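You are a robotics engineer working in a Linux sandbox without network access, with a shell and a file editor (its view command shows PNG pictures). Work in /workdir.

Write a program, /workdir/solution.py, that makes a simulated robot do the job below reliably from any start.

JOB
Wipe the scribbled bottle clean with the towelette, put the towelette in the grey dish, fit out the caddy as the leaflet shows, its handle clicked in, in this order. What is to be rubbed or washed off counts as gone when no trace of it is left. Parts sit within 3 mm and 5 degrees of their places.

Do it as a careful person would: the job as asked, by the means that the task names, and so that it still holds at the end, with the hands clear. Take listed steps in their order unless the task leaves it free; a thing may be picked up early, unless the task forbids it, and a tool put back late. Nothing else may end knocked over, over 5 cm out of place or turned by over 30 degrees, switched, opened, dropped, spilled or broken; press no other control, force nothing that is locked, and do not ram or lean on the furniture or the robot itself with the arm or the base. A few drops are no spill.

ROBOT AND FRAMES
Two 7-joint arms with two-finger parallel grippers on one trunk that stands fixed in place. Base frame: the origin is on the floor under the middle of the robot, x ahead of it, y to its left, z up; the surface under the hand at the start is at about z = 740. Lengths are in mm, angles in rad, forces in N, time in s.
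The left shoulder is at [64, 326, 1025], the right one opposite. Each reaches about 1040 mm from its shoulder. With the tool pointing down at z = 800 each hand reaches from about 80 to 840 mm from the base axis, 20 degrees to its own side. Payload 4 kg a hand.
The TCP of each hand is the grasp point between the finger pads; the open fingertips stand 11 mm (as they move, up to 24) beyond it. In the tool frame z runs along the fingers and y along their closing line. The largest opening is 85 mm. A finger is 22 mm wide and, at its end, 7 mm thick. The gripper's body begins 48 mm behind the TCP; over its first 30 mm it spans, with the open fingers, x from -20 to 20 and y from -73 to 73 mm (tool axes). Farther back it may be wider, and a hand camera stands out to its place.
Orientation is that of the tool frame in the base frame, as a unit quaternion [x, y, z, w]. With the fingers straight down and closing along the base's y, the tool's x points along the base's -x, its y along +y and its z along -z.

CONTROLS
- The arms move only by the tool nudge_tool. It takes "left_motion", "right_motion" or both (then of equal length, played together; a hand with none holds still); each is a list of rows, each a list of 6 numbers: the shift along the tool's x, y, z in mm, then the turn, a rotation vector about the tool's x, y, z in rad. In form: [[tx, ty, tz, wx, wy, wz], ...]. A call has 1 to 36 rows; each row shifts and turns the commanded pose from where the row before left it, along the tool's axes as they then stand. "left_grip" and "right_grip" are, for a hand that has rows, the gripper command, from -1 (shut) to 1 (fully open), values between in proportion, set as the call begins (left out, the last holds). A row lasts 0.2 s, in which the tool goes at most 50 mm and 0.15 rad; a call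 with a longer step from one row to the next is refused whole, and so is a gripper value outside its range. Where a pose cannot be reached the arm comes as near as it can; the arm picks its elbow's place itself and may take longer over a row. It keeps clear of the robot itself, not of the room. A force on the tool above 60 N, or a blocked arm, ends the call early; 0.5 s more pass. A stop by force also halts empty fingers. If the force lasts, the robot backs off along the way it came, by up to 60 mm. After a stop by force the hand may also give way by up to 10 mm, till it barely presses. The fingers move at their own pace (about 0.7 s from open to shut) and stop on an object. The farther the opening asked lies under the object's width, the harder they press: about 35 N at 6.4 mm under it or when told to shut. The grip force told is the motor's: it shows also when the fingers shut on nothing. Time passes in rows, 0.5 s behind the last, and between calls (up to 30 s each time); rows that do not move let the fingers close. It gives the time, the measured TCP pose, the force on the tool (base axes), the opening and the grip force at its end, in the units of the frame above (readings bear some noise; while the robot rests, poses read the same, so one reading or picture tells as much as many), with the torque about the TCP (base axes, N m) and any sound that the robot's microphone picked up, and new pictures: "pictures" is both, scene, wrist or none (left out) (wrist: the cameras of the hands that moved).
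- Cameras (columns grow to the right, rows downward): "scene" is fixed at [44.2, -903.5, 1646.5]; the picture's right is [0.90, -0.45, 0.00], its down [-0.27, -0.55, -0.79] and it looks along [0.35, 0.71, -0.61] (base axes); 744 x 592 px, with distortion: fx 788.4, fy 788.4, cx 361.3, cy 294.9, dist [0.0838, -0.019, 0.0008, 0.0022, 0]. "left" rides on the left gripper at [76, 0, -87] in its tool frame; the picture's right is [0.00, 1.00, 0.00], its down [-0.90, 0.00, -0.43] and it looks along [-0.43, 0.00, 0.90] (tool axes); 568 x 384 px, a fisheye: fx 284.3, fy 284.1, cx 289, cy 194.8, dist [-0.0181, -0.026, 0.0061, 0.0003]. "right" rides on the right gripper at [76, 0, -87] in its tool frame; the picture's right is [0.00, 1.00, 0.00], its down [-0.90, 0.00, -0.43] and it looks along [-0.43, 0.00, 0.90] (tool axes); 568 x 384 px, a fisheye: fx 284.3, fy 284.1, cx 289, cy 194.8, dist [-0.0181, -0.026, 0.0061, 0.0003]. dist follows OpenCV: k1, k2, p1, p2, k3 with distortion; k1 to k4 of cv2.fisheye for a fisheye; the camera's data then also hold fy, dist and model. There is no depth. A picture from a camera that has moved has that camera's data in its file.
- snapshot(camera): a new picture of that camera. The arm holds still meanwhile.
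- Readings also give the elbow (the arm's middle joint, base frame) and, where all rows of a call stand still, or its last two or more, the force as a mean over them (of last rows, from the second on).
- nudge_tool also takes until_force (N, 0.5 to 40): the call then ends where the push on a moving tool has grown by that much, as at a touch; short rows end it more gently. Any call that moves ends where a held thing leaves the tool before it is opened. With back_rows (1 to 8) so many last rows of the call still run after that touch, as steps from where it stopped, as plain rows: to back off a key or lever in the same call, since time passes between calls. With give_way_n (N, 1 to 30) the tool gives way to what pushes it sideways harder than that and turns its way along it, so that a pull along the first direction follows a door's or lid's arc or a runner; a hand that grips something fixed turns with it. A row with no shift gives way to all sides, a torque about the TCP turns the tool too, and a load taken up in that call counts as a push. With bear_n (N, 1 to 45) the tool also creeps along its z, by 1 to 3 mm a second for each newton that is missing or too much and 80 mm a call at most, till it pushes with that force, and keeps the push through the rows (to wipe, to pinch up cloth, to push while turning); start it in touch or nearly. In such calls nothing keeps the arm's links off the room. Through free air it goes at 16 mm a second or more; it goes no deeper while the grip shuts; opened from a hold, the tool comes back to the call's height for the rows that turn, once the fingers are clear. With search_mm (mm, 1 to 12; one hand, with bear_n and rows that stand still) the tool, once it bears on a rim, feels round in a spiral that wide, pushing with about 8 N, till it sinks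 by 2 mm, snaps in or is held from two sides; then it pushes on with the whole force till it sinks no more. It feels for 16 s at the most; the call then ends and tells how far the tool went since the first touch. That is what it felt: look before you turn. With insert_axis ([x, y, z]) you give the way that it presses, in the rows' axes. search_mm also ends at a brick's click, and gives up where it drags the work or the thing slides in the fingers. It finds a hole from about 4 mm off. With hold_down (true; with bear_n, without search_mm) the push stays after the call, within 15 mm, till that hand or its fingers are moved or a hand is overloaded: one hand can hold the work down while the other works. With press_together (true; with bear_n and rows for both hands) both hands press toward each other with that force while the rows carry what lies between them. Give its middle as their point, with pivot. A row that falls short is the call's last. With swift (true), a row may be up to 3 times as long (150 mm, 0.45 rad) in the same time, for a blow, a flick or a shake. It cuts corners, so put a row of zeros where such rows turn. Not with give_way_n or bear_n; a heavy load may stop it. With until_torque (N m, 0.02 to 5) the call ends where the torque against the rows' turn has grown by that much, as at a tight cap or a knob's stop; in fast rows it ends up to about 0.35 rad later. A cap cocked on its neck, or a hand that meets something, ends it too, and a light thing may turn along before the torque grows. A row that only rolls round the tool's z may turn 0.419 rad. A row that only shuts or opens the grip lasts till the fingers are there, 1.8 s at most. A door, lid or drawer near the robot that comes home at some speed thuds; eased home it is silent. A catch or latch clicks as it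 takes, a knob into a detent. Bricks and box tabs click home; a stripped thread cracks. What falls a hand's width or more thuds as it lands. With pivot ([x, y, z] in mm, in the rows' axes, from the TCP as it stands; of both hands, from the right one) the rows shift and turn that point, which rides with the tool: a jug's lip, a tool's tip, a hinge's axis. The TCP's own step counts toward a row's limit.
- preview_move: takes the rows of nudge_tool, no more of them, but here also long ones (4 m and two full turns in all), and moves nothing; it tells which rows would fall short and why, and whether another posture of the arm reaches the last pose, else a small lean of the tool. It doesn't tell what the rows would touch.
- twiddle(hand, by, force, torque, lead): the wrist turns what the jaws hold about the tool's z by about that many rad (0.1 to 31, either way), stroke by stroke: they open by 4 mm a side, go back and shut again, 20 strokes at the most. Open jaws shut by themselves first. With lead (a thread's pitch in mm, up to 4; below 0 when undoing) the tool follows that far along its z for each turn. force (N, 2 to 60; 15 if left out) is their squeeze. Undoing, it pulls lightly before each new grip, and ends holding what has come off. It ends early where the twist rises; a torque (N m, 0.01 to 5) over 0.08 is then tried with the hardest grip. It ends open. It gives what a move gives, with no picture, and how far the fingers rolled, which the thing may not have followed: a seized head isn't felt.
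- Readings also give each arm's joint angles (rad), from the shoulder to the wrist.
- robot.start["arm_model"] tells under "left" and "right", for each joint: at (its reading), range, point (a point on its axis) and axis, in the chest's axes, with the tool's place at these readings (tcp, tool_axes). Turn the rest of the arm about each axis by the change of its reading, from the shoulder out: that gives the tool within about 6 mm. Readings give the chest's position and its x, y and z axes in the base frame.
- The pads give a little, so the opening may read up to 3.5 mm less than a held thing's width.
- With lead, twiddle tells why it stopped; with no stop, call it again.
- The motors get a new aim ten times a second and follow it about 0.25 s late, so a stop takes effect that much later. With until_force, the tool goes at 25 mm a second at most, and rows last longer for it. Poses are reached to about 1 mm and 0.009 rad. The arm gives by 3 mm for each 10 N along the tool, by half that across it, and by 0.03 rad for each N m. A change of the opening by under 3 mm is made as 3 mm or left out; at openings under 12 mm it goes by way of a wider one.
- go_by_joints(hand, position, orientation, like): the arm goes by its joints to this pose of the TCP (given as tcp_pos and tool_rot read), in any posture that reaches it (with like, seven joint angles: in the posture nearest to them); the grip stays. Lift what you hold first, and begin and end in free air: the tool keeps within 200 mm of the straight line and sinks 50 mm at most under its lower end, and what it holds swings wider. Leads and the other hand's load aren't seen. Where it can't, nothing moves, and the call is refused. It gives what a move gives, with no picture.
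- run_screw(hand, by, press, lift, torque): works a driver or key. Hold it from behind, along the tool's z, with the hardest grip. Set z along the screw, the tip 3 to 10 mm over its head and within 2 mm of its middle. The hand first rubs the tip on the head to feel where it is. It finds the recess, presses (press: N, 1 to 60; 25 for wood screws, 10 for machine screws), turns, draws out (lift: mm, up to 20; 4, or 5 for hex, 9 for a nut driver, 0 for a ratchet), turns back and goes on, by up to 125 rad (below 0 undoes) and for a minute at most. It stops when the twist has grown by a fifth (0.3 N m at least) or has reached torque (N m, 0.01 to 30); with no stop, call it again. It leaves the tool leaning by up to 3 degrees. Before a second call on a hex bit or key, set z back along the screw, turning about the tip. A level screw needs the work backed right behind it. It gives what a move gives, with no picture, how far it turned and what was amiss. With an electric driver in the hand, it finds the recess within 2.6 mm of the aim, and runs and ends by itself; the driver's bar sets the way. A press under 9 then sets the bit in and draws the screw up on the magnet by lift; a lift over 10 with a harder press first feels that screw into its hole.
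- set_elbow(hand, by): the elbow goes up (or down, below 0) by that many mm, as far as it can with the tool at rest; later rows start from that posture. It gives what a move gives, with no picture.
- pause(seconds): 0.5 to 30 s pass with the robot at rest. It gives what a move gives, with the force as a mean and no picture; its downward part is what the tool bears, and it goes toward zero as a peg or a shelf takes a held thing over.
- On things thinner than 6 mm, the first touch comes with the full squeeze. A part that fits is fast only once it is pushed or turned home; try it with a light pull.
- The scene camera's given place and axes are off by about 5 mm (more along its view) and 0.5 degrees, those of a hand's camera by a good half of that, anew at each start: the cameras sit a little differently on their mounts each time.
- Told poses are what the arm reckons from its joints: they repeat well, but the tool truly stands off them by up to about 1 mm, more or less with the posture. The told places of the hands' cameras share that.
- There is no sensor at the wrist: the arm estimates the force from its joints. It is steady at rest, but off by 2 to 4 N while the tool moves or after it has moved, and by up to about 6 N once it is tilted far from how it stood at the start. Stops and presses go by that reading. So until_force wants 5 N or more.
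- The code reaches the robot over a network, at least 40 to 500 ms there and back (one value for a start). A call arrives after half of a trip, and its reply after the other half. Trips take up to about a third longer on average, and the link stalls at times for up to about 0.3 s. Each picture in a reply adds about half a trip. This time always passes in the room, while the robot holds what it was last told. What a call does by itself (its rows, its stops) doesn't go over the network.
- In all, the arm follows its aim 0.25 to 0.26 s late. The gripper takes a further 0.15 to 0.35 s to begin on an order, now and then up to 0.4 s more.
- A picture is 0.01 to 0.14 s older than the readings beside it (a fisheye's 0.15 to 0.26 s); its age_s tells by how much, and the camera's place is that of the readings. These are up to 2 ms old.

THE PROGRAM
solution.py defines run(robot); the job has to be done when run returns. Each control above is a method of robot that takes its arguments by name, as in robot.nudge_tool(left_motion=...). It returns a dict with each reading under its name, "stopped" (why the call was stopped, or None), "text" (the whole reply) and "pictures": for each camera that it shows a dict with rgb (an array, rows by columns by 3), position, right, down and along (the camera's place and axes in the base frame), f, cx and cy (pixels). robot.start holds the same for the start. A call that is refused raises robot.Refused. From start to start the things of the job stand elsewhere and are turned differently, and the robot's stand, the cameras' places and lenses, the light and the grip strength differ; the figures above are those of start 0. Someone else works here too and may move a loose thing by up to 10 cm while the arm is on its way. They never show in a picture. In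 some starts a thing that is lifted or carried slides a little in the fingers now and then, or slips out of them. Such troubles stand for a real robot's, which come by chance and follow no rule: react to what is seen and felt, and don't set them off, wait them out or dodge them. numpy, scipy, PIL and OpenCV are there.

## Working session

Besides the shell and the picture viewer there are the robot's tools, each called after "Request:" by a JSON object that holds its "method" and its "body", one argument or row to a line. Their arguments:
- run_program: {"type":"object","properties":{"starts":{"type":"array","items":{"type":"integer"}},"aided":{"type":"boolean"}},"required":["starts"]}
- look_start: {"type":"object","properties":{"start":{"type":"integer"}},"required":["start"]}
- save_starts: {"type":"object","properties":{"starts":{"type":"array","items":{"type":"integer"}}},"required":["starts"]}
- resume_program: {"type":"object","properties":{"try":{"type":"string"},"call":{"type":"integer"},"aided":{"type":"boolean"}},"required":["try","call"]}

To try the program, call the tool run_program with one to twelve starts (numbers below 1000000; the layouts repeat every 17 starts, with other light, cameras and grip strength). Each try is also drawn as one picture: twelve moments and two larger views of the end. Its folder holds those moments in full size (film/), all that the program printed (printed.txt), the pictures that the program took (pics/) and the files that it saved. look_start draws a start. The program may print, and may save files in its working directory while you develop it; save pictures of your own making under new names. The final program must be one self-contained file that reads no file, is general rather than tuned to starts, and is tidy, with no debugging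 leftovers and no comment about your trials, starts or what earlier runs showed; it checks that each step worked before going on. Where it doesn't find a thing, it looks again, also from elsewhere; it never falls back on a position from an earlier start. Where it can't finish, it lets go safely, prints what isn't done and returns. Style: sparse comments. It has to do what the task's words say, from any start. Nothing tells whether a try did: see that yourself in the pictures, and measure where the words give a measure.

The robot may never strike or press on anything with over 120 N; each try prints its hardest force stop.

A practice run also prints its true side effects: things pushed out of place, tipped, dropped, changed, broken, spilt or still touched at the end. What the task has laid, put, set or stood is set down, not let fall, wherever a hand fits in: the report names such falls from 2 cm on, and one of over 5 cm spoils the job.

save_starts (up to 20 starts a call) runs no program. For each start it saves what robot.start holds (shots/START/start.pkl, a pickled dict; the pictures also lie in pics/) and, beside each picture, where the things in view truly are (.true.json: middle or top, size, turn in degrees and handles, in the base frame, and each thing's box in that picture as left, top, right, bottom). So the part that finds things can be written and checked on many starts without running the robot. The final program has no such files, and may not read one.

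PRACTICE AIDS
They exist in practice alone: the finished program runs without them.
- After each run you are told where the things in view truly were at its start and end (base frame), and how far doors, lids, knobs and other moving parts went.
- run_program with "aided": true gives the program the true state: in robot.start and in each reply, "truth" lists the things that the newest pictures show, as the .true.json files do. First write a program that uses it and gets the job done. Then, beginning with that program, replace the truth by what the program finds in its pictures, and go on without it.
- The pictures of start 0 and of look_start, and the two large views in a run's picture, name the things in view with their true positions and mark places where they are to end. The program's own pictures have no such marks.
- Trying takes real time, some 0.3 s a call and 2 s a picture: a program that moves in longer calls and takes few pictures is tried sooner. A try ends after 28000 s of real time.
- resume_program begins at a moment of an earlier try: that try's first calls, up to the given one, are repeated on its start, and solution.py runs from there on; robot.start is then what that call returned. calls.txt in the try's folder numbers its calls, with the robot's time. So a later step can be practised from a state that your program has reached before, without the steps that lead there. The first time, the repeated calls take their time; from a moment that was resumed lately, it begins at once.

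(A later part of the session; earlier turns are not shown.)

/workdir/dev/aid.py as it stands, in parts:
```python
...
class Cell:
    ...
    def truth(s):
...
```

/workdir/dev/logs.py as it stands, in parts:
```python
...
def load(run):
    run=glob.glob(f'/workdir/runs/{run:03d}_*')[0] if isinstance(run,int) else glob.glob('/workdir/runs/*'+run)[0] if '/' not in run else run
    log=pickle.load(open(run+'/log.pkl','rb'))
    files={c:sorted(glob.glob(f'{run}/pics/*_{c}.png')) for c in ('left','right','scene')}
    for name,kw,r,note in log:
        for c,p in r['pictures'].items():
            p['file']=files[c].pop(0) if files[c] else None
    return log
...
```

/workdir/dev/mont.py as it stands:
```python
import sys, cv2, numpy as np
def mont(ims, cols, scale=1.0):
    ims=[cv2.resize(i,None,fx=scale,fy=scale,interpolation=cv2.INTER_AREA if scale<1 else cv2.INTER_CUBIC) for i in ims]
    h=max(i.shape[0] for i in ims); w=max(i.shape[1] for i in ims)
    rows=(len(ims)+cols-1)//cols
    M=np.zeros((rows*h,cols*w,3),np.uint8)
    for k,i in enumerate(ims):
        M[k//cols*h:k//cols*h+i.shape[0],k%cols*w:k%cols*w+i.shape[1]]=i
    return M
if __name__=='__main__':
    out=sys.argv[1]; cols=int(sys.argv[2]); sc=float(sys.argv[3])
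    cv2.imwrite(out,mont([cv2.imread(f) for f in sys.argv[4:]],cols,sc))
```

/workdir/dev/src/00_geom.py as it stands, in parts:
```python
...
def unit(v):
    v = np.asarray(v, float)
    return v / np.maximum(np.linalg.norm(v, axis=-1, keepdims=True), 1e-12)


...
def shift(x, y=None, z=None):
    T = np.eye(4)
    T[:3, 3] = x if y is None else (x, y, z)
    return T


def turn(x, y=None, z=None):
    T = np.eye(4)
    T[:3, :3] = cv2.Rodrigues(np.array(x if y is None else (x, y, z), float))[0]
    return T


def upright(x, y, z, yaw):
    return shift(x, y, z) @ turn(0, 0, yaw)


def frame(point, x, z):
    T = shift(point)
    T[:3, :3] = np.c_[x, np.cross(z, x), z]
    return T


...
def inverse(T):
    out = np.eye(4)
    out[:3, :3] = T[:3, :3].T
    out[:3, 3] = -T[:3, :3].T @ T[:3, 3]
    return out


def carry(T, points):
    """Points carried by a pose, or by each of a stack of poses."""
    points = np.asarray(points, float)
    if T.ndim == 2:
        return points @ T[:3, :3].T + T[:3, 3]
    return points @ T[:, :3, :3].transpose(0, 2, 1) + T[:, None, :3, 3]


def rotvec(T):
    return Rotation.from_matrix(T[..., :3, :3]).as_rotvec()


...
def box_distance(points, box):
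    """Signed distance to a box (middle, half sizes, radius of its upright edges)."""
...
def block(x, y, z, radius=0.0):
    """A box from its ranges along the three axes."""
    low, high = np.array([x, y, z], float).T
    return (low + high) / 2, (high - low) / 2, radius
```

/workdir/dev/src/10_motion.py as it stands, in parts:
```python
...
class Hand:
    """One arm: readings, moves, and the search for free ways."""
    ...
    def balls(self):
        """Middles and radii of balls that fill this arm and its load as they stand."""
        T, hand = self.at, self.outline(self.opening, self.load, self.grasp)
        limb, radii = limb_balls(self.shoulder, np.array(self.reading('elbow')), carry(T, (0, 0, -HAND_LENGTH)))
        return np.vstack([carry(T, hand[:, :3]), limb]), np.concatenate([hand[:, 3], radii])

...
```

View /tmp/a.png

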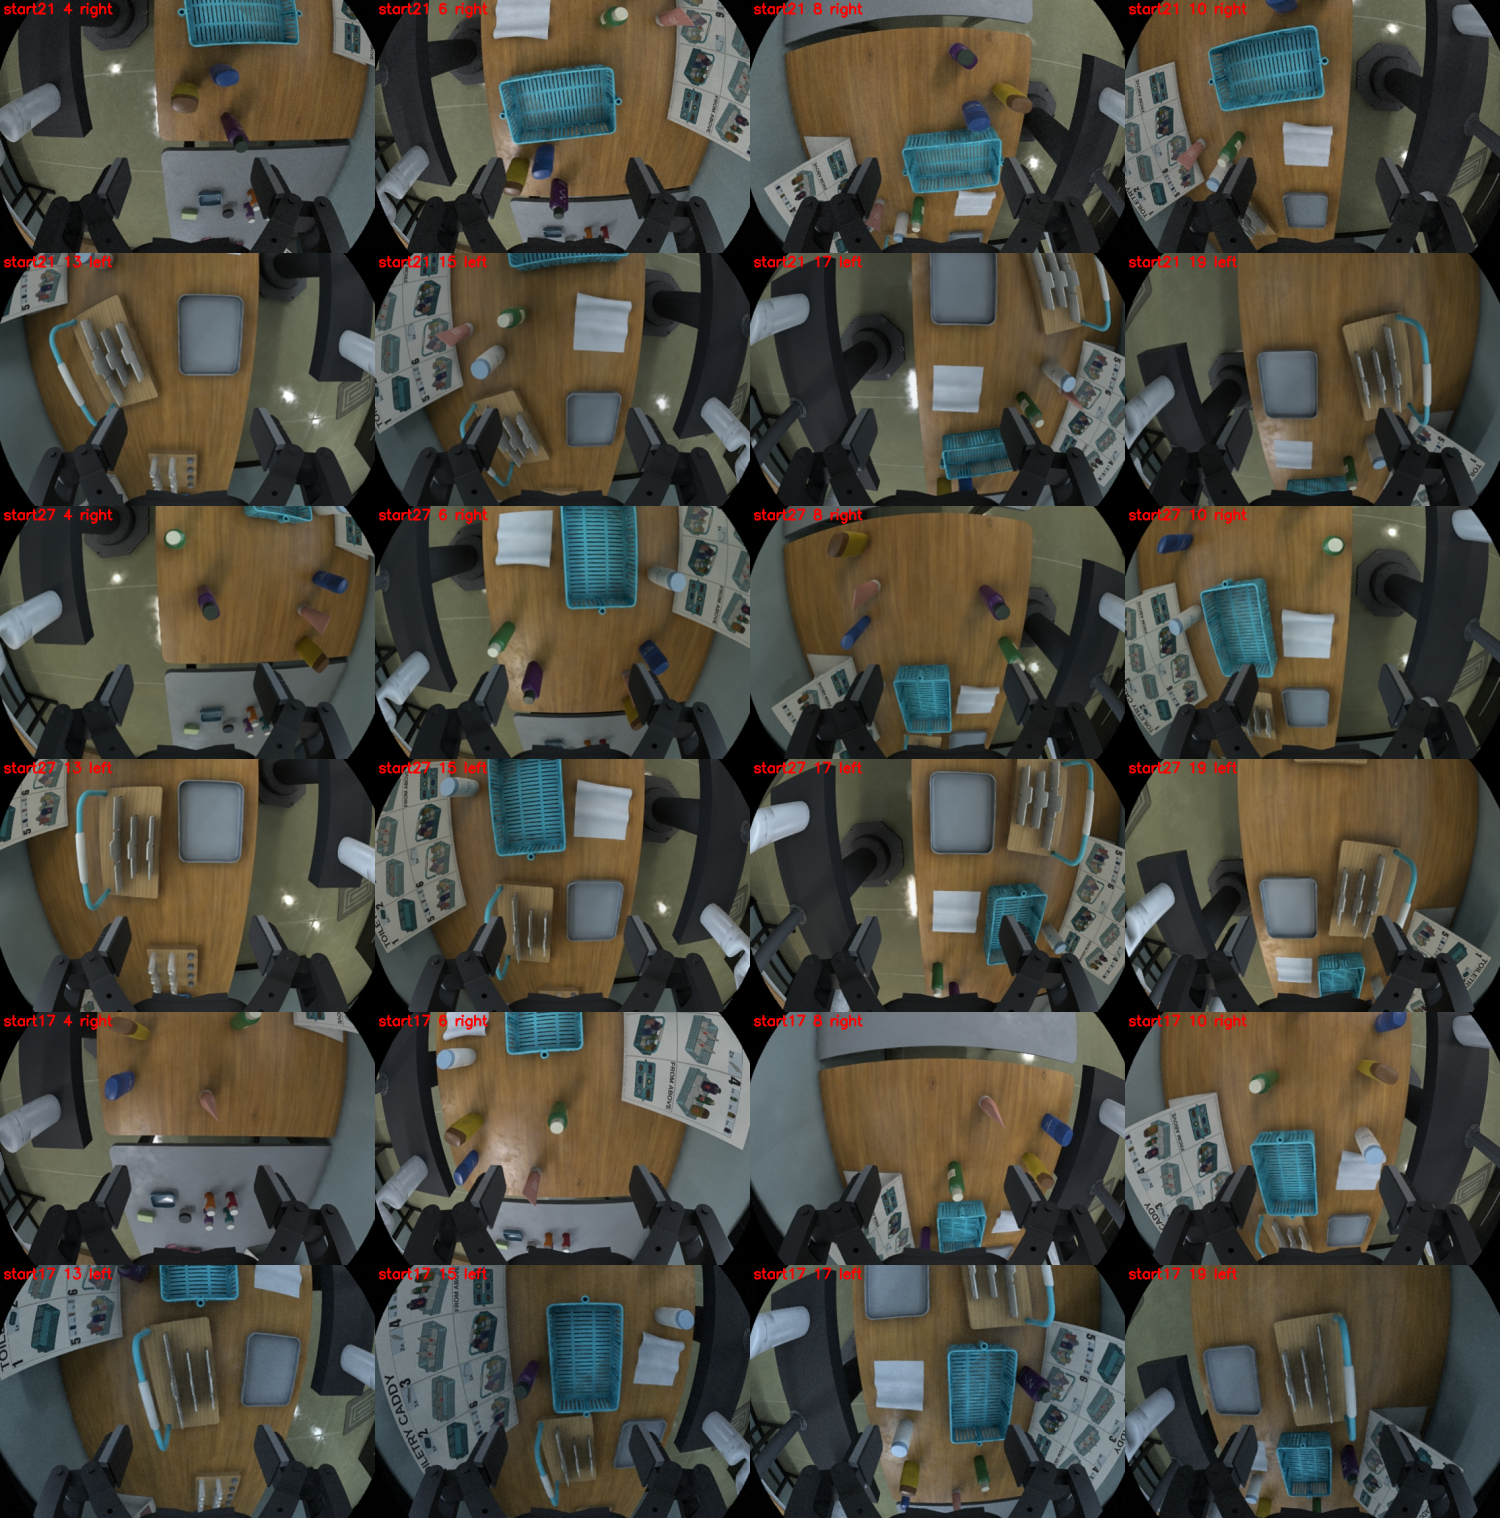

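```bash
cd /workdir && cat > dev/src/20_things.py <<'E'


# ---------------------------------------------------------------- the things

WOOD, PALE, TEAL, PURPLE, YELLOW, BROWN, GREEN, CREAM, PINK, BLUE, SKY, DARK, FLOOR = range(13)
FLIP = turn(0, 0, math.pi)


def loft(*sections, x=0.0):
    """Rings round the z axis from rows (z, half x, half y, corner x, corner y, colour of the band after it)."""
    angles = (np.arange(24) + 0.5) * math.pi / 12
    way = np.c_[np.cos(angles), np.sin(angles)]
    rings = [np.c_[np.sign(way) * (hx - rx, hy - ry) + way * (rx, ry) * 1.005 + (x, 0), np.full(24, z)]
             for z, hx, hy, rx, ry, _ in sections]
    return np.array(rings), np.array([[s[-1]] * 24 for s in sections[:-1]])


def solid(*sections, roundness=(1, 1), x=0.0):
    """A closed loft from rows (z, half x, half y, colour)."""
    (low, _, _, first), (high, _, _, last) = sections[0], sections[-1]
    rows = ((low, 0.01, 0.01, first), *sections, (high, 0.01, 0.01, last))
    return loft(*[(z, hx, hy, roundness[0] * hx, roundness[1] * hy, colour) for z, hx, hy, colour in rows], x=x)


def tray(hx, hy, corner, height, wall, floor, colour, draft=0.0):
    rows = ((0, draft), (height, 0), (height, wall), (floor, wall + draft))
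    return loft(*[(z, hx - d, hy - d, corner - d / 2, corner - d / 2, colour) for z, d in rows],
                (floor, 0.01, 0.01, 0.01, 0.01, colour))


def tray_boxes(hx, hy, height, wall, floor):
    sides = [block((-hx + 3, hx - 3), sorted((s * hy, s * (hy - wall))), (0, height)) for s in (1, -1)]
    ends = [block(sorted((s * hx, s * (hx - wall))), (-hy + 3, hy - 3), (0, height)) for s in (1, -1)]
    return [*sides, *ends, block((-hx + 3, hx - 3), (-hy + 3, hy - 3), (0, floor))]


def pipe(path):
    """A round bar in the xz plane from rows (x, z, direction, radius, colour)."""
    angles = np.arange(16)[:, None] * math.pi / 8
    rings = [(x, 0, z) + r * (np.cos(angles) * (math.sin(a), 0, -math.cos(a)) + np.sin(angles) * (0, 1, 0))
             for x, z, a, r, _ in path]
    return np.array(rings), np.array([[row[-1]] * 16 for row in path[:-1]])


def column(hx, hy, z0, z1, radius=None):
    return block((-hx, hx), (-hy, hy), (z0, z1), min(hx, hy) if radius is None else radius)


class Thing:
    """A rigid thing: boxes for keeping clear of it, and a coloured surface for finding it."""

    def __init__(self, name, boxes, parts, samples=170):
        self.name, self.boxes = name, boxes
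        self.pose = None
        self.since = 0
        self.grasps = []
        self.rests = [np.eye(4)]
        self.round = False
        low, high = np.min([m - h for m, h, _ in boxes], 0), np.max([m + h for m, h, _ in boxes], 0)
        self.middle, self.half = (low + high) / 2, (high - low) / 2
        self.balls = np.vstack([self.filling(*box) for box in boxes])
        if parts:
            self.mesh(parts, samples)

    @staticmethod
    def filling(middle, half, _):
        radius = min(half.min(), 11.0)
        axes = [np.linspace(radius - h, h - radius, 1 + math.ceil((h - radius) / 9)) for h in half]
        grid = np.stack(np.meshgrid(*axes), -1).reshape(-1, 3)
        return np.c_[grid + middle, np.full(len(grid), radius)]

    def mesh(self, parts, samples):
        quads, edges = [], []
        for rings, colours in parts:
            ahead = np.roll(rings, -1, 1)
            a, b, c, d = rings[:-1], ahead[:-1], ahead[1:], rings[1:]
            cross = np.cross(c - a, d - b) / 2
            face = np.dstack([unit(cross), colours])
            quads.append(np.dstack([a, b, c, d, face, np.linalg.norm(cross, axis=-1)]).reshape(-1, 17))
            edges.append(np.dstack([a, d, face, np.roll(face, 1, 1)]).reshape(-1, 14))
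            edges.append(np.dstack([c[:-1], d[:-1], face[1:], face[:-1]]).reshape(-1, 14))
        quads, edges = np.vstack(quads), np.vstack(edges)
        areas = np.cumsum(quads[:, 16])
        quads = quads[np.searchsorted(areas, (np.arange(samples) + 0.5) * areas[-1] / samples)]
        u, v = (np.arange(samples)[:, None] * (0.7549, 0.5698) % 1).T[..., None]
        a, b, c, d = quads[:, :12].reshape(-1, 4, 3).transpose(1, 0, 2)
        self.points = (a + u * (b - a)) * (1 - v) + (d + u * (c - d)) * v
        self.normals, self.colours = quads[:, 12:15], quads[:, 15].astype(int)
        self.patch = areas[-1] / samples
        lengths = np.linalg.norm(edges[:, 3:6] - edges[:, :3], axis=1)
        bent = (np.abs(edges[:, 6:10] - edges[:, 10:]).max(1) > 0.01) & (lengths > 0.3)
        counts = np.ceil(lengths / 6).astype(int) * bent
        shares = np.concatenate([(np.arange(n) + 0.5) / n for n in counts if n])[:, None]
        edges = np.repeat(edges, counts, 0)
        run = edges[:, 3:6] - edges[:, :3]
        self.edge_points = edges[:, :3] + shares * run
        self.edge_runs = run / np.repeat(counts, counts)[:, None]
        self.edge_faces = edges[:, 6:].reshape(-1, 2, 4)

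    def distance(self, points):
        return np.min([box_distance(points, box) for box in self.boxes], 0)

    @property
    def centre(self):
        return carry(self.pose, self.middle)

    def moved(self, pose, since):
        self.pose, self.since = pose, since


def bottle(name, boxes, parts, round_=False):
    thing = Thing(name, boxes, parts)
    thing.round = round_
    hx, hy, hz = thing.half
    thing.rests += [shift(0, 0, hy) @ turn(s * math.pi / 2, 0, 0) for s in (1, -1)]
    if not round_:
        thing.rests.append(shift(0, 0, hx) @ turn(0, math.pi / 2, 0))
    return thing


def make_bottles():
    squarish = (0.5, 0.8)
    conditioner = bottle('conditioner bottle', [column(27, 16, 0, 106, 11), column(14, 14, 106, 132)], [
        solid((0, 25, 14, PURPLE), (3, 27, 16, PURPLE), (95, 27, 16, PURPLE), (101, 25.6, 15.6, PURPLE),
              (105.5, 22, 15, PURPLE), (108, 16, 14, PURPLE), roundness=squarish),
        solid((108, 14, 14, DARK), (132, 14, 14, DARK))])
    rings, colours = solid((0, 17, 17, GREEN), (3, 19, 19, GREEN), (39, 19, 19, GREEN), (73, 19, 19, GREEN),
                           (98, 19, 19, GREEN), (103, 17, 17, GREEN), (106, 11.5, 11.5, CREAM),
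                           (128, 11.5, 11.5, CREAM))
    colours[3, 13:21] = CREAM
    oil = bottle('hair oil', [column(19, 19, 0, 104), column(11.5, 11.5, 104, 128)], [(rings, colours)], True)
    foam = bottle('bath foam', [column(28, 16, 0, 100, 11), column(25, 15, 100, 126, 11)], [
        solid((0, 26, 14, YELLOW), (3, 28, 16, YELLOW), (90, 28, 16, YELLOW), (100.5, 25.5, 15, BROWN),
              (126, 23, 14.3, BROWN), roundness=squarish)])
    tube = bottle('hand cream', [column(16.5, 16.5, 0, 20), column(21, 16, 20, 65), column(23.5, 10, 65, 95),
                                 column(25, 5, 95, 120)], [
        solid((0, 16.3, 16.3, PALE), (17, 16.3, 16.3, PINK), (45, 18.7, 14.3, PINK), (80, 21.8, 8.8, PINK),
              (120, 25, 1.2, PINK))])
    deodorant = bottle('deodorant', [column(25, 15, 0, 112, 13)], [
        solid((0, 23.5, 13.5, BLUE), (3, 25, 15, BLUE), (90, 25, 15, BLUE), (104, 23.5, 14.4, BLUE),
              (112, 21.5, 13, BLUE), roundness=(0.7, 0.9))])
    talc = bottle('talc', [column(22, 22, 0, 114)], [
        solid((0, 20.5, 20.5, PALE), (3, 22, 22, PALE), (90, 22, 22, PALE), (96, 21, 21, SKY),
              (114, 21, 21, SKY))], True)
    return conditioner, oil, foam, tube, deodorant, talc


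def make_divider(name, half):
    thin = (0.002, 0.1)
    thing = Thing(name, [column(half, 1.5, 0, 56, 0), column(19, 1.5, 56, 76, 0)],
                  [solid((0, half, 1.5, PALE), (56, half, 1.5, PALE), roundness=thin),
                   solid((56, 20, 1.5, PALE), (76, 17, 1.5, PALE), roundness=thin)])
    thing.rests = [shift(0, 0, 5), shift(0, 0, 1.5) @ turn(math.pi / 2, 0, 0)]
    return thing


def make_handle():
    up, arch = math.pi / 2, np.linspace(0, math.pi / 2, 7)
    side = [(124.5, 0, up, 0.1, TEAL), (124.5, 0, up, 3, TEAL), (124.5, 18, up, 3.7, TEAL), (124.5, 18, up, 6.5, TEAL),
            *[(84.5 + 40 * math.cos(a), 90 + 40 * math.sin(a), up + a, 6.5, TEAL) for a in arch],
            (52, 130, 2 * up, 6.5, PALE), (52, 130, 2 * up, 8.9, PALE)]
    back = [(-x, z, 4 * up - a, r, before[-1]) for (x, z, a, r, _), before in zip(side, side[:1] + side)][::-1]
    boxes = [block((-52, 52), (-8.9, 8.9), (121, 139)), block((-102, 102), (-6.5, 6.5), (123, 136.5))]
    for s in (1, -1):
        boxes += [block(sorted((s * a, s * b)), (-r, r), z, r) for a, b, r, z in (
            (118, 131, 6.5, (18, 106)), (120.8, 128.2, 3.7, (0, 18)), (112, 126, 6.5, (106, 120)),
            (101, 117, 6.5, (117, 131)))]
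    thing = Thing('handle', boxes, [pipe(side + back)], 220)
    thing.rests = [shift(0, 0, 6), shift(0, 0, 5.5) @ turn(math.pi / 2 - 0.026, 0, 0)]
    return thing


def make_caddy():
    lugs = [solid((38, 7.1, 7.1, TEAL), (70, 7.1, 7.1, TEAL), x=x) for x in (-124.5, 124.5)]
    boxes = [block((x - 7, x + 7), (-7, 7), (38, 70), 7) for x in (-124.5, 124.5)]
    return Thing('caddy', tray_boxes(117.5, 73, 70, 3.3, 3.8) + boxes,
                 [tray(117.5, 73, 11, 70, 3.3, 3.8, TEAL), *lugs], 260)


def make_dish():
    return Thing('dish', tray_boxes(95, 72.5, 22, 4, 3), [tray(95, 72.5, 14, 22, 3, 3, PALE, 2)])


def make_leaflet():
    rings, colours = solid((0, 210, 0.5, PALE), (307, 210, 0.5, PALE), roundness=(0.002, 0.1))
    sheet = carry(shift(0, -96, 0) @ turn(-0.53, 0, 0), rings)
    steps = [block((-210, 210), (-96 + 15.5 * i, 96), (26.5 * i, 26.5 * (i + 1))) for i in range(10)]
    return Thing('leaflet', steps, [(sheet, colours)], 300)
E
cat > dev/src/30_vision.py <<'E'


# ---------------------------------------------------------------- pictures

MOUNT = frame((76, 0, -87.4), (0, 1, 0), unit((-0.431, 0, 0.902)))
WOOD_RGB = np.array([120.0, 90.0, 50.0])


def colour_features(rgb):
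    r, g, b = np.moveaxis(np.log(rgb + 6.0), -1, 0)
    return np.stack([(r + g + b) / 3, r - g, g - b], -1)


def colour_table():
    """The chance of each colour class, for 48 levels a channel on a square-root scale."""
    levels = ((np.arange(48) + 0.5) / 48) ** 2 * 300
    features = colour_features(np.stack(np.meshgrid(levels, levels, levels, indexing='ij'), -1).reshape(-1, 3))
    table = np.zeros((len(features), FLOOR + 1))
    for colour, weight, *numbers in PALETTE:
        root = np.zeros((3, 3))
        root[np.triu_indices(3)] = numbers[3:]
        squares = (((features - numbers[:3]) @ root) ** 2).sum(1)
        table[:, colour] += weight * np.prod(np.diag(root)) * (1 + squares / 12) ** -7.5
    return (table / (table.sum(1, keepdims=True) + 0.01)).astype(np.float32)


def box_hits(origin, rays, boxes, grow=0.0, rounded=0.0):
    """How far each ray goes before it enters one of the boxes."""
    nearest = np.full(len(rays), np.inf)
    slopes = 1 / np.where(np.abs(rays) < 1e-9, 1e-9, rays)
    for middle, half, radius in boxes:
        size = np.maximum(half + grow - rounded * radius * np.array([1, 1, 0]), 0.3)
        centre, spread = (middle - origin) * slopes, size * np.abs(slopes)
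        enter, leave = (centre - spread).max(1), (centre + spread).min(1)
        nearest = np.where((enter < leave) & (enter > 0), np.minimum(nearest, enter), nearest)
    return nearest


class Camera:
    """A hand's fisheye, with the correction of its mount as far as it is known."""

    def __init__(self, picture):
        self.focal, self.centre = np.array([picture['f'], picture['fy']]), np.array([picture['cx'], picture['cy']])
        self.dist = picture['dist']
        self.size = np.array(picture['rgb'].shape[1::-1])
        self.correction = np.eye(4)
        self.gain = np.ones(3)
        offsets = (np.dstack(np.meshgrid(*[np.arange(1.5, n, 4) for n in self.size])) - self.centre) / self.focal
        angles = np.linspace(0, 1.4, 100)
        angle = np.interp(np.linalg.norm(offsets, axis=-1), self.bent(angles), angles)[..., None]
        self.rays = np.dstack([unit(offsets) * np.sin(angle), np.cos(angle)])
        self.lit = angle[..., 0] < 1.04

    def bent(self, angle):
        a, (k1, k2, k3, k4) = angle * angle, self.dist
        return angle * (1 + a * (k1 + a * (k2 + a * (k3 + a * k4))))

    def project(self, points):
        """Pixel columns and rows of points in the camera's axes, and whether the picture holds them."""
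        x, y, z = np.moveaxis(points, -1, 0)
        radius = np.sqrt(x * x + y * y) + 1e-6
        angle = np.arctan2(radius, z)
        scale = self.bent(angle) / radius
        u, v = x * scale * self.focal[0] + self.centre[0], y * scale * self.focal[1] + self.centre[1]
        inside = (angle < 1.04) & (u > 1) & (u < self.size[0] - 2) & (v > 1) & (v < self.size[1] - 2)
        return np.where(inside, u, 0), np.where(inside, v, 0), inside


class View:
    """A picture of a hand's camera, with its colours evened out on the table's wood."""
    table = None

    def __init__(self, camera, picture, tcp, balls, number):
        self.camera, self.number = camera, number
        self.told = frame(tcp, picture['right'], picture['along'])
        self.told = shift(tcp) @ turn(rotvec(self.told)) @ shift(MOUNT[:3, :3].T @ MOUNT[:3, 3])
        self.robot = self.ball_depth(*balls)
        self.raw = picture['rgb']
        small = cv2.resize(self.raw, None, fx=0.25, fy=0.25, interpolation=cv2.INTER_AREA)[camera.lit] + 1.0
        red, green = small[:, 0] / small[:, 1], small[:, 1] / small[:, 2]
        wood = small[(red > 1.17) & (red < 1.75) & (green > 1.35) & (green < 2.9) & (small[:, 1] > 22)]
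        if len(wood) > 300:
            camera.gain = WOOD_RGB / np.median(wood, 0)
        self.gain = camera.gain
        if View.table is None:
            View.table = colour_table()
        levels = np.minimum(np.sqrt(self.rgb() / 300) * 48, 47).astype(np.int32)
        self.codes = (levels[..., 0] * 48 + levels[..., 1]) * 48 + levels[..., 2]
        self.depths = {}

    def rgb(self):
        return cv2.GaussianBlur(self.raw * self.gain.astype(np.float32), (0, 0), 0.7)

    @property
    def pose(self):
        return self.told @ self.camera.correction

    @property
    def eye(self):
        return self.pose[:3, 3]

    def project(self, points):
        return self.camera.project(carry(inverse(self.pose), points))

    def chances(self, u, v):
        return View.table[self.codes[(v + 0.5).astype(int), (u + 0.5).astype(int)]]

    def ball_depth(self, middles, radii):
        middles = carry(inverse(self.pose), middles)
        ahead = (middles[:, 2] > 0) & (np.linalg.norm(middles, axis=1) > radii + 8)
        middles, radii = middles[ahead].astype(np.float32), radii[ahead].astype(np.float32) + 1.5
        along = self.camera.rays.astype(np.float32) @ middles.T
        inside = along ** 2 - (middles ** 2).sum(1) + radii ** 2
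        return np.where((inside > 0) & (along > 0), along - radii, np.inf).min(-1, initial=np.inf)

    def depth(self, thing):
        """The distance to a thing's boxes, for every fourth pixel."""
        key = np.round(inverse(thing.pose) @ self.pose * (200, 200, 200, 0.5)).tobytes()
        if self.depths.get(thing, (None,))[0] != key:
            T = inverse(thing.pose) @ self.pose
            rays = self.camera.rays.reshape(-1, 3) @ T[:3, :3].T
            depth = np.full(len(rays), np.inf, np.float32)
            along = rays @ (thing.middle - T[:3, 3])
            near = ((thing.middle - T[:3, 3]) ** 2).sum() - along ** 2 < (np.linalg.norm(thing.half) + 5) ** 2
            depth[near] = box_hits(T[:3, 3], rays[near], thing.boxes, 1.5)
            self.depths[thing] = key, depth.reshape(self.camera.lit.shape)
        return self.depths[thing][1]
E
cat > dev/lab.py <<'E'
"""offline helpers: from lab import *"""
import sys, os, glob, pickle, time, types, math
sys.path.insert(0,'/workdir/dev')
import numpy as np, cv2
from logs import load, rgb
from mont import mont
np.set_printoptions(suppress=True, precision=2, linewidth=200)
for _f in sorted(glob.glob('/workdir/dev/src/*.py')):
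    exec(compile(open(_f).read(), _f, 'exec'), globals())
NAMES={'scribbled bottle':'conditioner bottle','hair oil bottle':'hair oil','bath foam bottle':'bath foam','hand cream tube':'hand cream','deodorant stick':'deodorant','talc shaker':'talc','carrying handle':'handle','toiletry caddy':'caddy','grey dish':'dish','divider stand':'stand'}
SURVEYS=sorted(os.path.basename(p) for p in glob.glob('/workdir/runs/011_*'))+['006_start6','007_start5','007_start7']
def true_poses(r):
    out={}; k=0
    for t in r.get('truth',[]):
        if 'centre' not in t: continue
        n=NAMES.get(t['name'],t['name'])
        if n=='short divider': n+=str(k); k+=1
        if n=='towelette': out[n]=shift(*t['centre']); continue
        if 'foot_top_z' not in t or t.get('tilt',0)>3 and n!='leaflet': continue
        out[n]=upright(*t['centre'][:2],t['foot_top_z'][0],math.radians(t['yaw']))
    return out
class Stub:
    def __init__(s,log):
        s.robot=types.SimpleNamespace(start=log[0][2]); s.reply=dict(log[0][2]); s.left,s.right=Hand(s,'left'),Hand(s,'right')
def views_of(run,pick=lambda note:note=='survey'):
    log=load(run); c=Stub(log); cams={}; out=[]; truth={}
    for i,(n,kw,r,note) in enumerate(log):
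        c.reply.update(r); truth.update(true_poses(r))
        if not pick(note): continue
        for side,p in r['pictures'].items():
            if side=='scene': continue
            rgb(p); cams.setdefault(side,Camera(p))
            b=[h.balls() for h in (c.left,c.right)]
            v=View(cams[side],p,r[side+'_tcp_pos'],(np.vstack([b[0][0],b[1][0]]),np.r_[b[0][1],b[1][1]]),len(out))
            v.truth=dict(truth); v.side=side; v.note=note; v.call=i; out.append(v)
    return out
E
echo "PALETTE = []" > dev/src/25_palette.py
python3 - <<'E'
import sys; sys.path.insert(0,'/workdir/dev')
from lab import *
things={t.name:t for t in (*make_bottles(),make_handle(),make_caddy(),make_dish(),make_leaflet(),make_divider('long divider',113.5),make_divider('short divider0',69.5),make_divider('short divider1',69.5))}
for t in things.values(): print(t.name,len(t.edge_points),len(t.balls),round(t.patch))
def outline(t,pose,v):
    eye=carry(inverse(pose),v.eye); d=unit(eye-t.edge_points); f=(t.edge_faces[...,:3]*d[:,None]).sum(-1)
    k=(f[:,0]*f[:,1]<0)|((f.min(1)>0)&(t.edge_faces[:,0,3]!=t.edge_faces[:,1,3]))
    return carry(pose,t.edge_points[k])
vs=views_of('011_start28'); T=vs[-1].truth; print(T.keys()); ims=[]
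for v in (vs[1],vs[2],vs[4],vs[5]):
    im=cv2.resize(np.clip(v.rgb()*1.3,0,255).astype(np.uint8)[...,::-1],None,fx=2,fy=2)
    im[cv2.resize(np.isfinite(v.robot).astype(np.uint8),im.shape[1::-1],interpolation=0)>0,0]=140
    for n,t in things.items():
        if n in T:
            u,w,ok=v.project(outline(t,T[n],v))
            for a,b in zip(u[ok],w[ok]): cv2.circle(im,(int(a*2+1),int(b*2+1)),1,(0,0,255),-1)
    ims.append(im)
cv2.imwrite('/tmp/a.png',mont(ims,2,.7))
E
```

```text
conditioner bottle 862 44 128
hair oil 760 32 93
bath foam 726 48 126
hand cream 626 36 77
deodorant 658 36 100
talc 624 63 108
handle 1796 72 93
caddy 1364 360 528
dish 540 188 306
leaflet 1532 3360 864
long divider 522 62 170
short divider0 466 42 109
short divider1 466 42 109
dict_keys(['towelette', 'conditioner bottle', 'caddy', 'long divider', 'short divider0', 'short divider1', 'bath foam', 'hair oil', 'talc', 'hand cream', 'deodorant', 'handle', 'dish', 'stand', 'leaflet', 'rack post', 'corner cap', 'orange miniature'])
```

View /tmp/a.png

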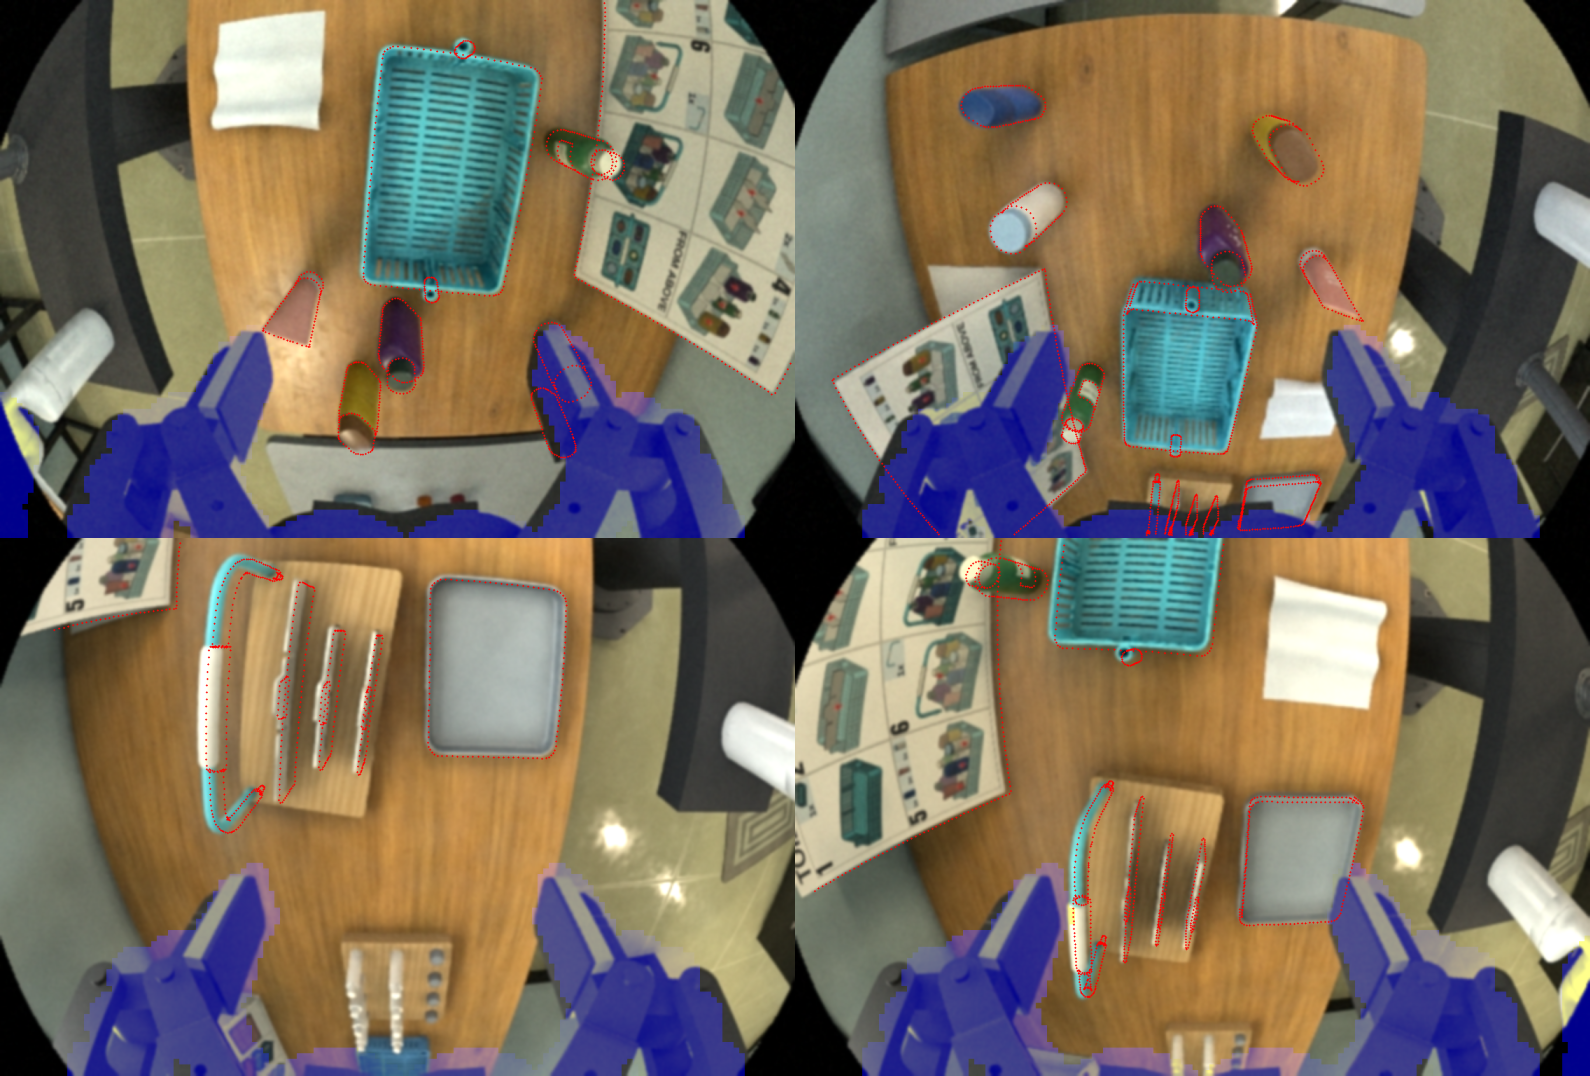

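```bash
cd /workdir && cat > dev/train.py <<'E'
from lab import *
from scipy.spatial import cKDTree
_init=Thing.__init__
def dense():
    Thing.__init__=lambda s,n,b,p,samples=0:_init(s,n,b,p,2500)
    T={t.name:t for t in (*make_bottles(),make_handle(),make_caddy(),make_dish(),make_leaflet(),make_divider('long divider',113.5),make_divider('short divider0',69.5),make_divider('short divider1',69.5))}
    Thing.__init__=_init; return T
def outline(t,v):
    eye=carry(inverse(t.pose),v.eye); d=unit(eye-t.edge_points); f=(t.edge_faces[...,:3]*d[:,None]).sum(-1)
    k=(f[:,0]*f[:,1]<0)|((f.min(1)>0)&(t.edge_faces[:,0,3]!=t.edge_faces[:,1,3]))
    return carry(t.pose,np.vstack([t.edge_points[k]+s*t.edge_runs[k] for s in (-.33,0,.33)]))
def collect(v,T,S,rng,edge=3.0,n=120):
    im=v.rgb(); live=[t for t in T.values() if t.pose is not None]
    def add(c,u,w,n=n):
        if len(u): k=rng.permutation(len(u))[:n]; S[c].append(im[(w[k]+.5).astype(int),(u[k]+.5).astype(int)])
    def clear(P,skip):
        u,w,ok=v.project(P); d=np.linalg.norm(P-v.eye,axis=1); D=v.robot
        for o in live:
            if o is not skip: D=np.minimum(D,v.depth(o))
        D=cv2.erode(np.minimum(D,1e5).astype(np.float32),np.ones((3,3)))
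        return u,w,ok&(D[(w/4).astype(int),(u/4).astype(int)]>d)
    for t in live:
        P=carry(t.pose,t.points); eye=carry(inverse(t.pose),v.eye); d=unit(eye-t.points)
        u,w,ok=clear(P,t); ok&=(d*t.normals).sum(1)>.2
        ok&=box_hits(eye,-d,t.boxes,-.5,.3)>np.linalg.norm(eye-t.points,axis=1)-8
        a,b,k=v.project(outline(t,v))
        if k.sum()<3 or not ok.any(): continue
        ok&=cKDTree(np.c_[a[k],b[k]]).query(np.c_[u,w])[0]>edge
        px=im[(w+.5).astype(int),(u+.5).astype(int)]
        if t.name=='leaflet': continue
        if t.name=='caddy': ok&=px[:,1]>1.15*px[:,0]
        if 'divider' in t.name: ok&=px[:,0]<1.7*px[:,2]
        for c in set(t.colours): k=ok&(t.colours==c); add(c,u[k],w[k])
    if 'dish' in v.truth:
        dx,dy=v.truth['dish'][:2,3]; tw=v.truth.get('towelette',np.eye(4))[:3,3]
        P=np.c_[rng.uniform(dx-95,dx+330,900),rng.uniform(dy-800,dy+200,900),np.full(900,740.)]
        u,w,ok=clear(P,None); ok&=np.abs(P-tw).max(1)>85; add(WOOD,u[ok],w[ok],300)
        P=tw+rng.uniform(-45,45,(60,3))*(1,1,0); u,w,ok=clear(P,None); add(PALE,u[ok],w[ok])
        P=np.c_[rng.uniform(dx-350,dx-150,300),rng.uniform(dy-800,dy+200,300),np.full(300,740.)]
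        u,w,ok=clear(P,None); px=im[(w+.5).astype(int),(u+.5).astype(int)]; ok&=(px[:,1]>1.25*px[:,2])&(px[:,0]<1.25*px[:,1]); add(FLOOR,u[ok],w[ok])
    m=cv2.erode((v.robot<130).astype(np.uint8),np.ones((7,7)))*v.camera.lit; w,u=np.nonzero(m); px=im[w*4,u*4]; k=px[:,1]<55; add(DARK,u[k]*4.,w[k]*4.,30)
def fit(X,k,rng,nu=12):
    from scipy.cluster.vq import kmeans2
    m,l=kmeans2(X*(1,2,2),k,minit='++',seed=1); m/=(1,2,2); C=[np.cov(X.T)/k]*k; p=np.ones(k)/k
    for it in range(40):
        Q=np.array([np.einsum('ni,ij,nj->n',X-m[j],np.linalg.inv(C[j]),X-m[j]) for j in range(k)])
        L=np.array([p[j]/np.sqrt(np.linalg.det(C[j]))*(1+Q[j]/nu)**(-(nu+3)/2) for j in range(k)])
        R=L/(L.sum(0)+0.3); W=R*(nu+3)/(nu+Q); p=R.sum(1)/R.sum()
        m=W@X/W.sum(1)[:,None]; C=[(W[j][:,None]*(X-m[j])).T@(X-m[j])/R[j].sum()+np.diag([.06,.012,.02])**2 for j in range(k)]
    return p,m,C
CN='WOOD PALE TEAL PURPLE YELLOW BROWN GREEN CREAM PINK BLUE SKY DARK FLOOR'.split()
def write(S,rng):
    K=dict(WOOD=3,PALE=3,TEAL=2,PURPLE=2,YELLOW=2,BROWN=2,GREEN=2,CREAM=1,PINK=2,BLUE=2,SKY=1,DARK=2,FLOOR=1)
    prior=dict(WOOD=5,PALE=2.5,TEAL=2,BROWN=.6,CREAM=.3,SKY=.4,FLOOR=.3,DARK=.7); rows=[]
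    for c,n in enumerate(CN):
        X=colour_features(np.vstack(S[c])); X=X[rng.permutation(len(X))[:20000]]; p,m,C=fit(X,K[n],rng)
        print(n,len(X),np.median(np.vstack(S[c]),0),p,m.round(2).tolist())
        for j in range(K[n]):
            root=np.linalg.cholesky(np.linalg.inv(C[j])[::-1,::-1])[::-1,::-1]
            rows.append(f"    ({n}, {p[j]*prior.get(n,1):.2f}, "+', '.join(f'{x:.3f}' for x in m[j])+', '+', '.join(f'{x:.2f}' for x in root[np.triu_indices(3)])+'),')
    open('/workdir/dev/src/25_palette.py','w').write("\n\n# Colour classes as mixtures: class, weight, mean features, root of the inverse covariance.\nPALETTE = [\n"+'\n'.join(rows)+'\n]\n')
if __name__=='__main__':
    T=dense(); S=[[] for _ in range(13)]; rng=np.random.default_rng(0)
    for run,pick in [(r,lambda n:n=='survey') for r in SURVEYS]+[('008_start16',lambda n:n!=''),('007_start5',lambda n:n.startswith('hover')),('009_start0',lambda n:n.startswith(('hover','placed')))]:
        vs=views_of(run,pick)
        for v in vs:
            if pick('side')==False and v.note=='survey': v.truth=vs[-1].truth
            for n,t in T.items(): t.pose=v.truth.get(n)
            collect(v,T,S,rng)
    pickle.dump(S,open('/tmp/S.pkl','wb')); write(S,rng)
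E
cat > dev/showclass.py <<'E'
from lab import *
COL=np.array([(90,60,20),(255,255,255),(0,200,200),(160,0,200),(255,255,0),(200,100,40),(0,160,0),(255,220,150),(255,120,150),(0,0,255),(130,190,255),(0,0,0),(90,100,60)],np.float32)
def classes(v): return np.clip(View.table[v.codes]@COL,0,255).astype(np.uint8)[...,::-1]
if __name__=='__main__':
    ims=[]
    for a in sys.argv[1:]:
        run,idx=a.split(':'); vs=views_of(run,lambda n:n!='')
        for i in idx.split(','): v=vs[int(i)]; ims+= [np.clip(v.rgb(),0,255).astype(np.uint8)[...,::-1],classes(v)]
    cv2.imwrite('/tmp/a.png',mont(ims,4,.68))
E
cd dev && time python3 train.py && python3 showclass.py 011_start28:1,2,4 011_start17:1,5 011_start27:1,2 008_start16:4,8 009_start0:12
```

```text
WOOD 20000 [124.71  93.66  52.53] [0.76 0.19 0.05] [[4.5, 0.28, 0.55], [4.69, 0.22, 0.4], [4.29, 0.22, 0.45]]
PALE 20000 [116.79 118.37 107.69] [0.2  0.26 0.55] [[5.19, -0.0, 0.08], [4.88, -0.05, 0.03], [4.58, 0.05, 0.17]]
TEAL 20000 [ 56.94 108.61 108.84] [0.3 0.7] [[4.39, -0.51, 0.03], [4.6, -0.66, -0.02]]
PURPLE 10814 [47.71 27.58 43.23] [0.24 0.76] [[3.84, 0.23, -0.24], [3.79, 0.5, -0.39]]
YELLOW 9379 [96.1  78.23 19.96] [0.96 0.04] [[4.1, 0.2, 1.21], [3.83, 0.1, 0.47]]
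BROWN 7672 [93.97 71.01 47.42] [0.2 0.8] [[3.87, 0.31, 0.53], [4.35, 0.25, 0.34]]
GREEN 10430 [39.85 62.83 31.82] [0.65 0.35] [[3.82, -0.44, 0.61], [4.01, -0.26, 0.58]]
CREAM 4189 [145.51 140.99 112.06] [1.] [[4.95, 0.03, 0.21]]
PINK 9551 [110.43  77.41  63.95] [0.86 0.14] [[4.48, 0.35, 0.18], [4.42, 0.27, 0.17]]
BLUE 9889 [37.32 51.4  75.88] [0.75 0.25] [[4.04, -0.33, -0.38], [4.24, -0.09, -0.23]]
SKY 8366 [131.01 155.92 162.15] [1.] [[5.01, -0.16, -0.04]]
DARK 8776 [35.06 37.82 33.87] [0.55 0.45] [[3.55, -0.03, 0.05], [4.02, -0.14, 0.17]]
FLOOR 7093 [113.54 111.59  80.67] [1.] [[4.64, 0.02, 0.3]]
real	0m11.898s
user	0m11.531s
sys	0m0.443s
```

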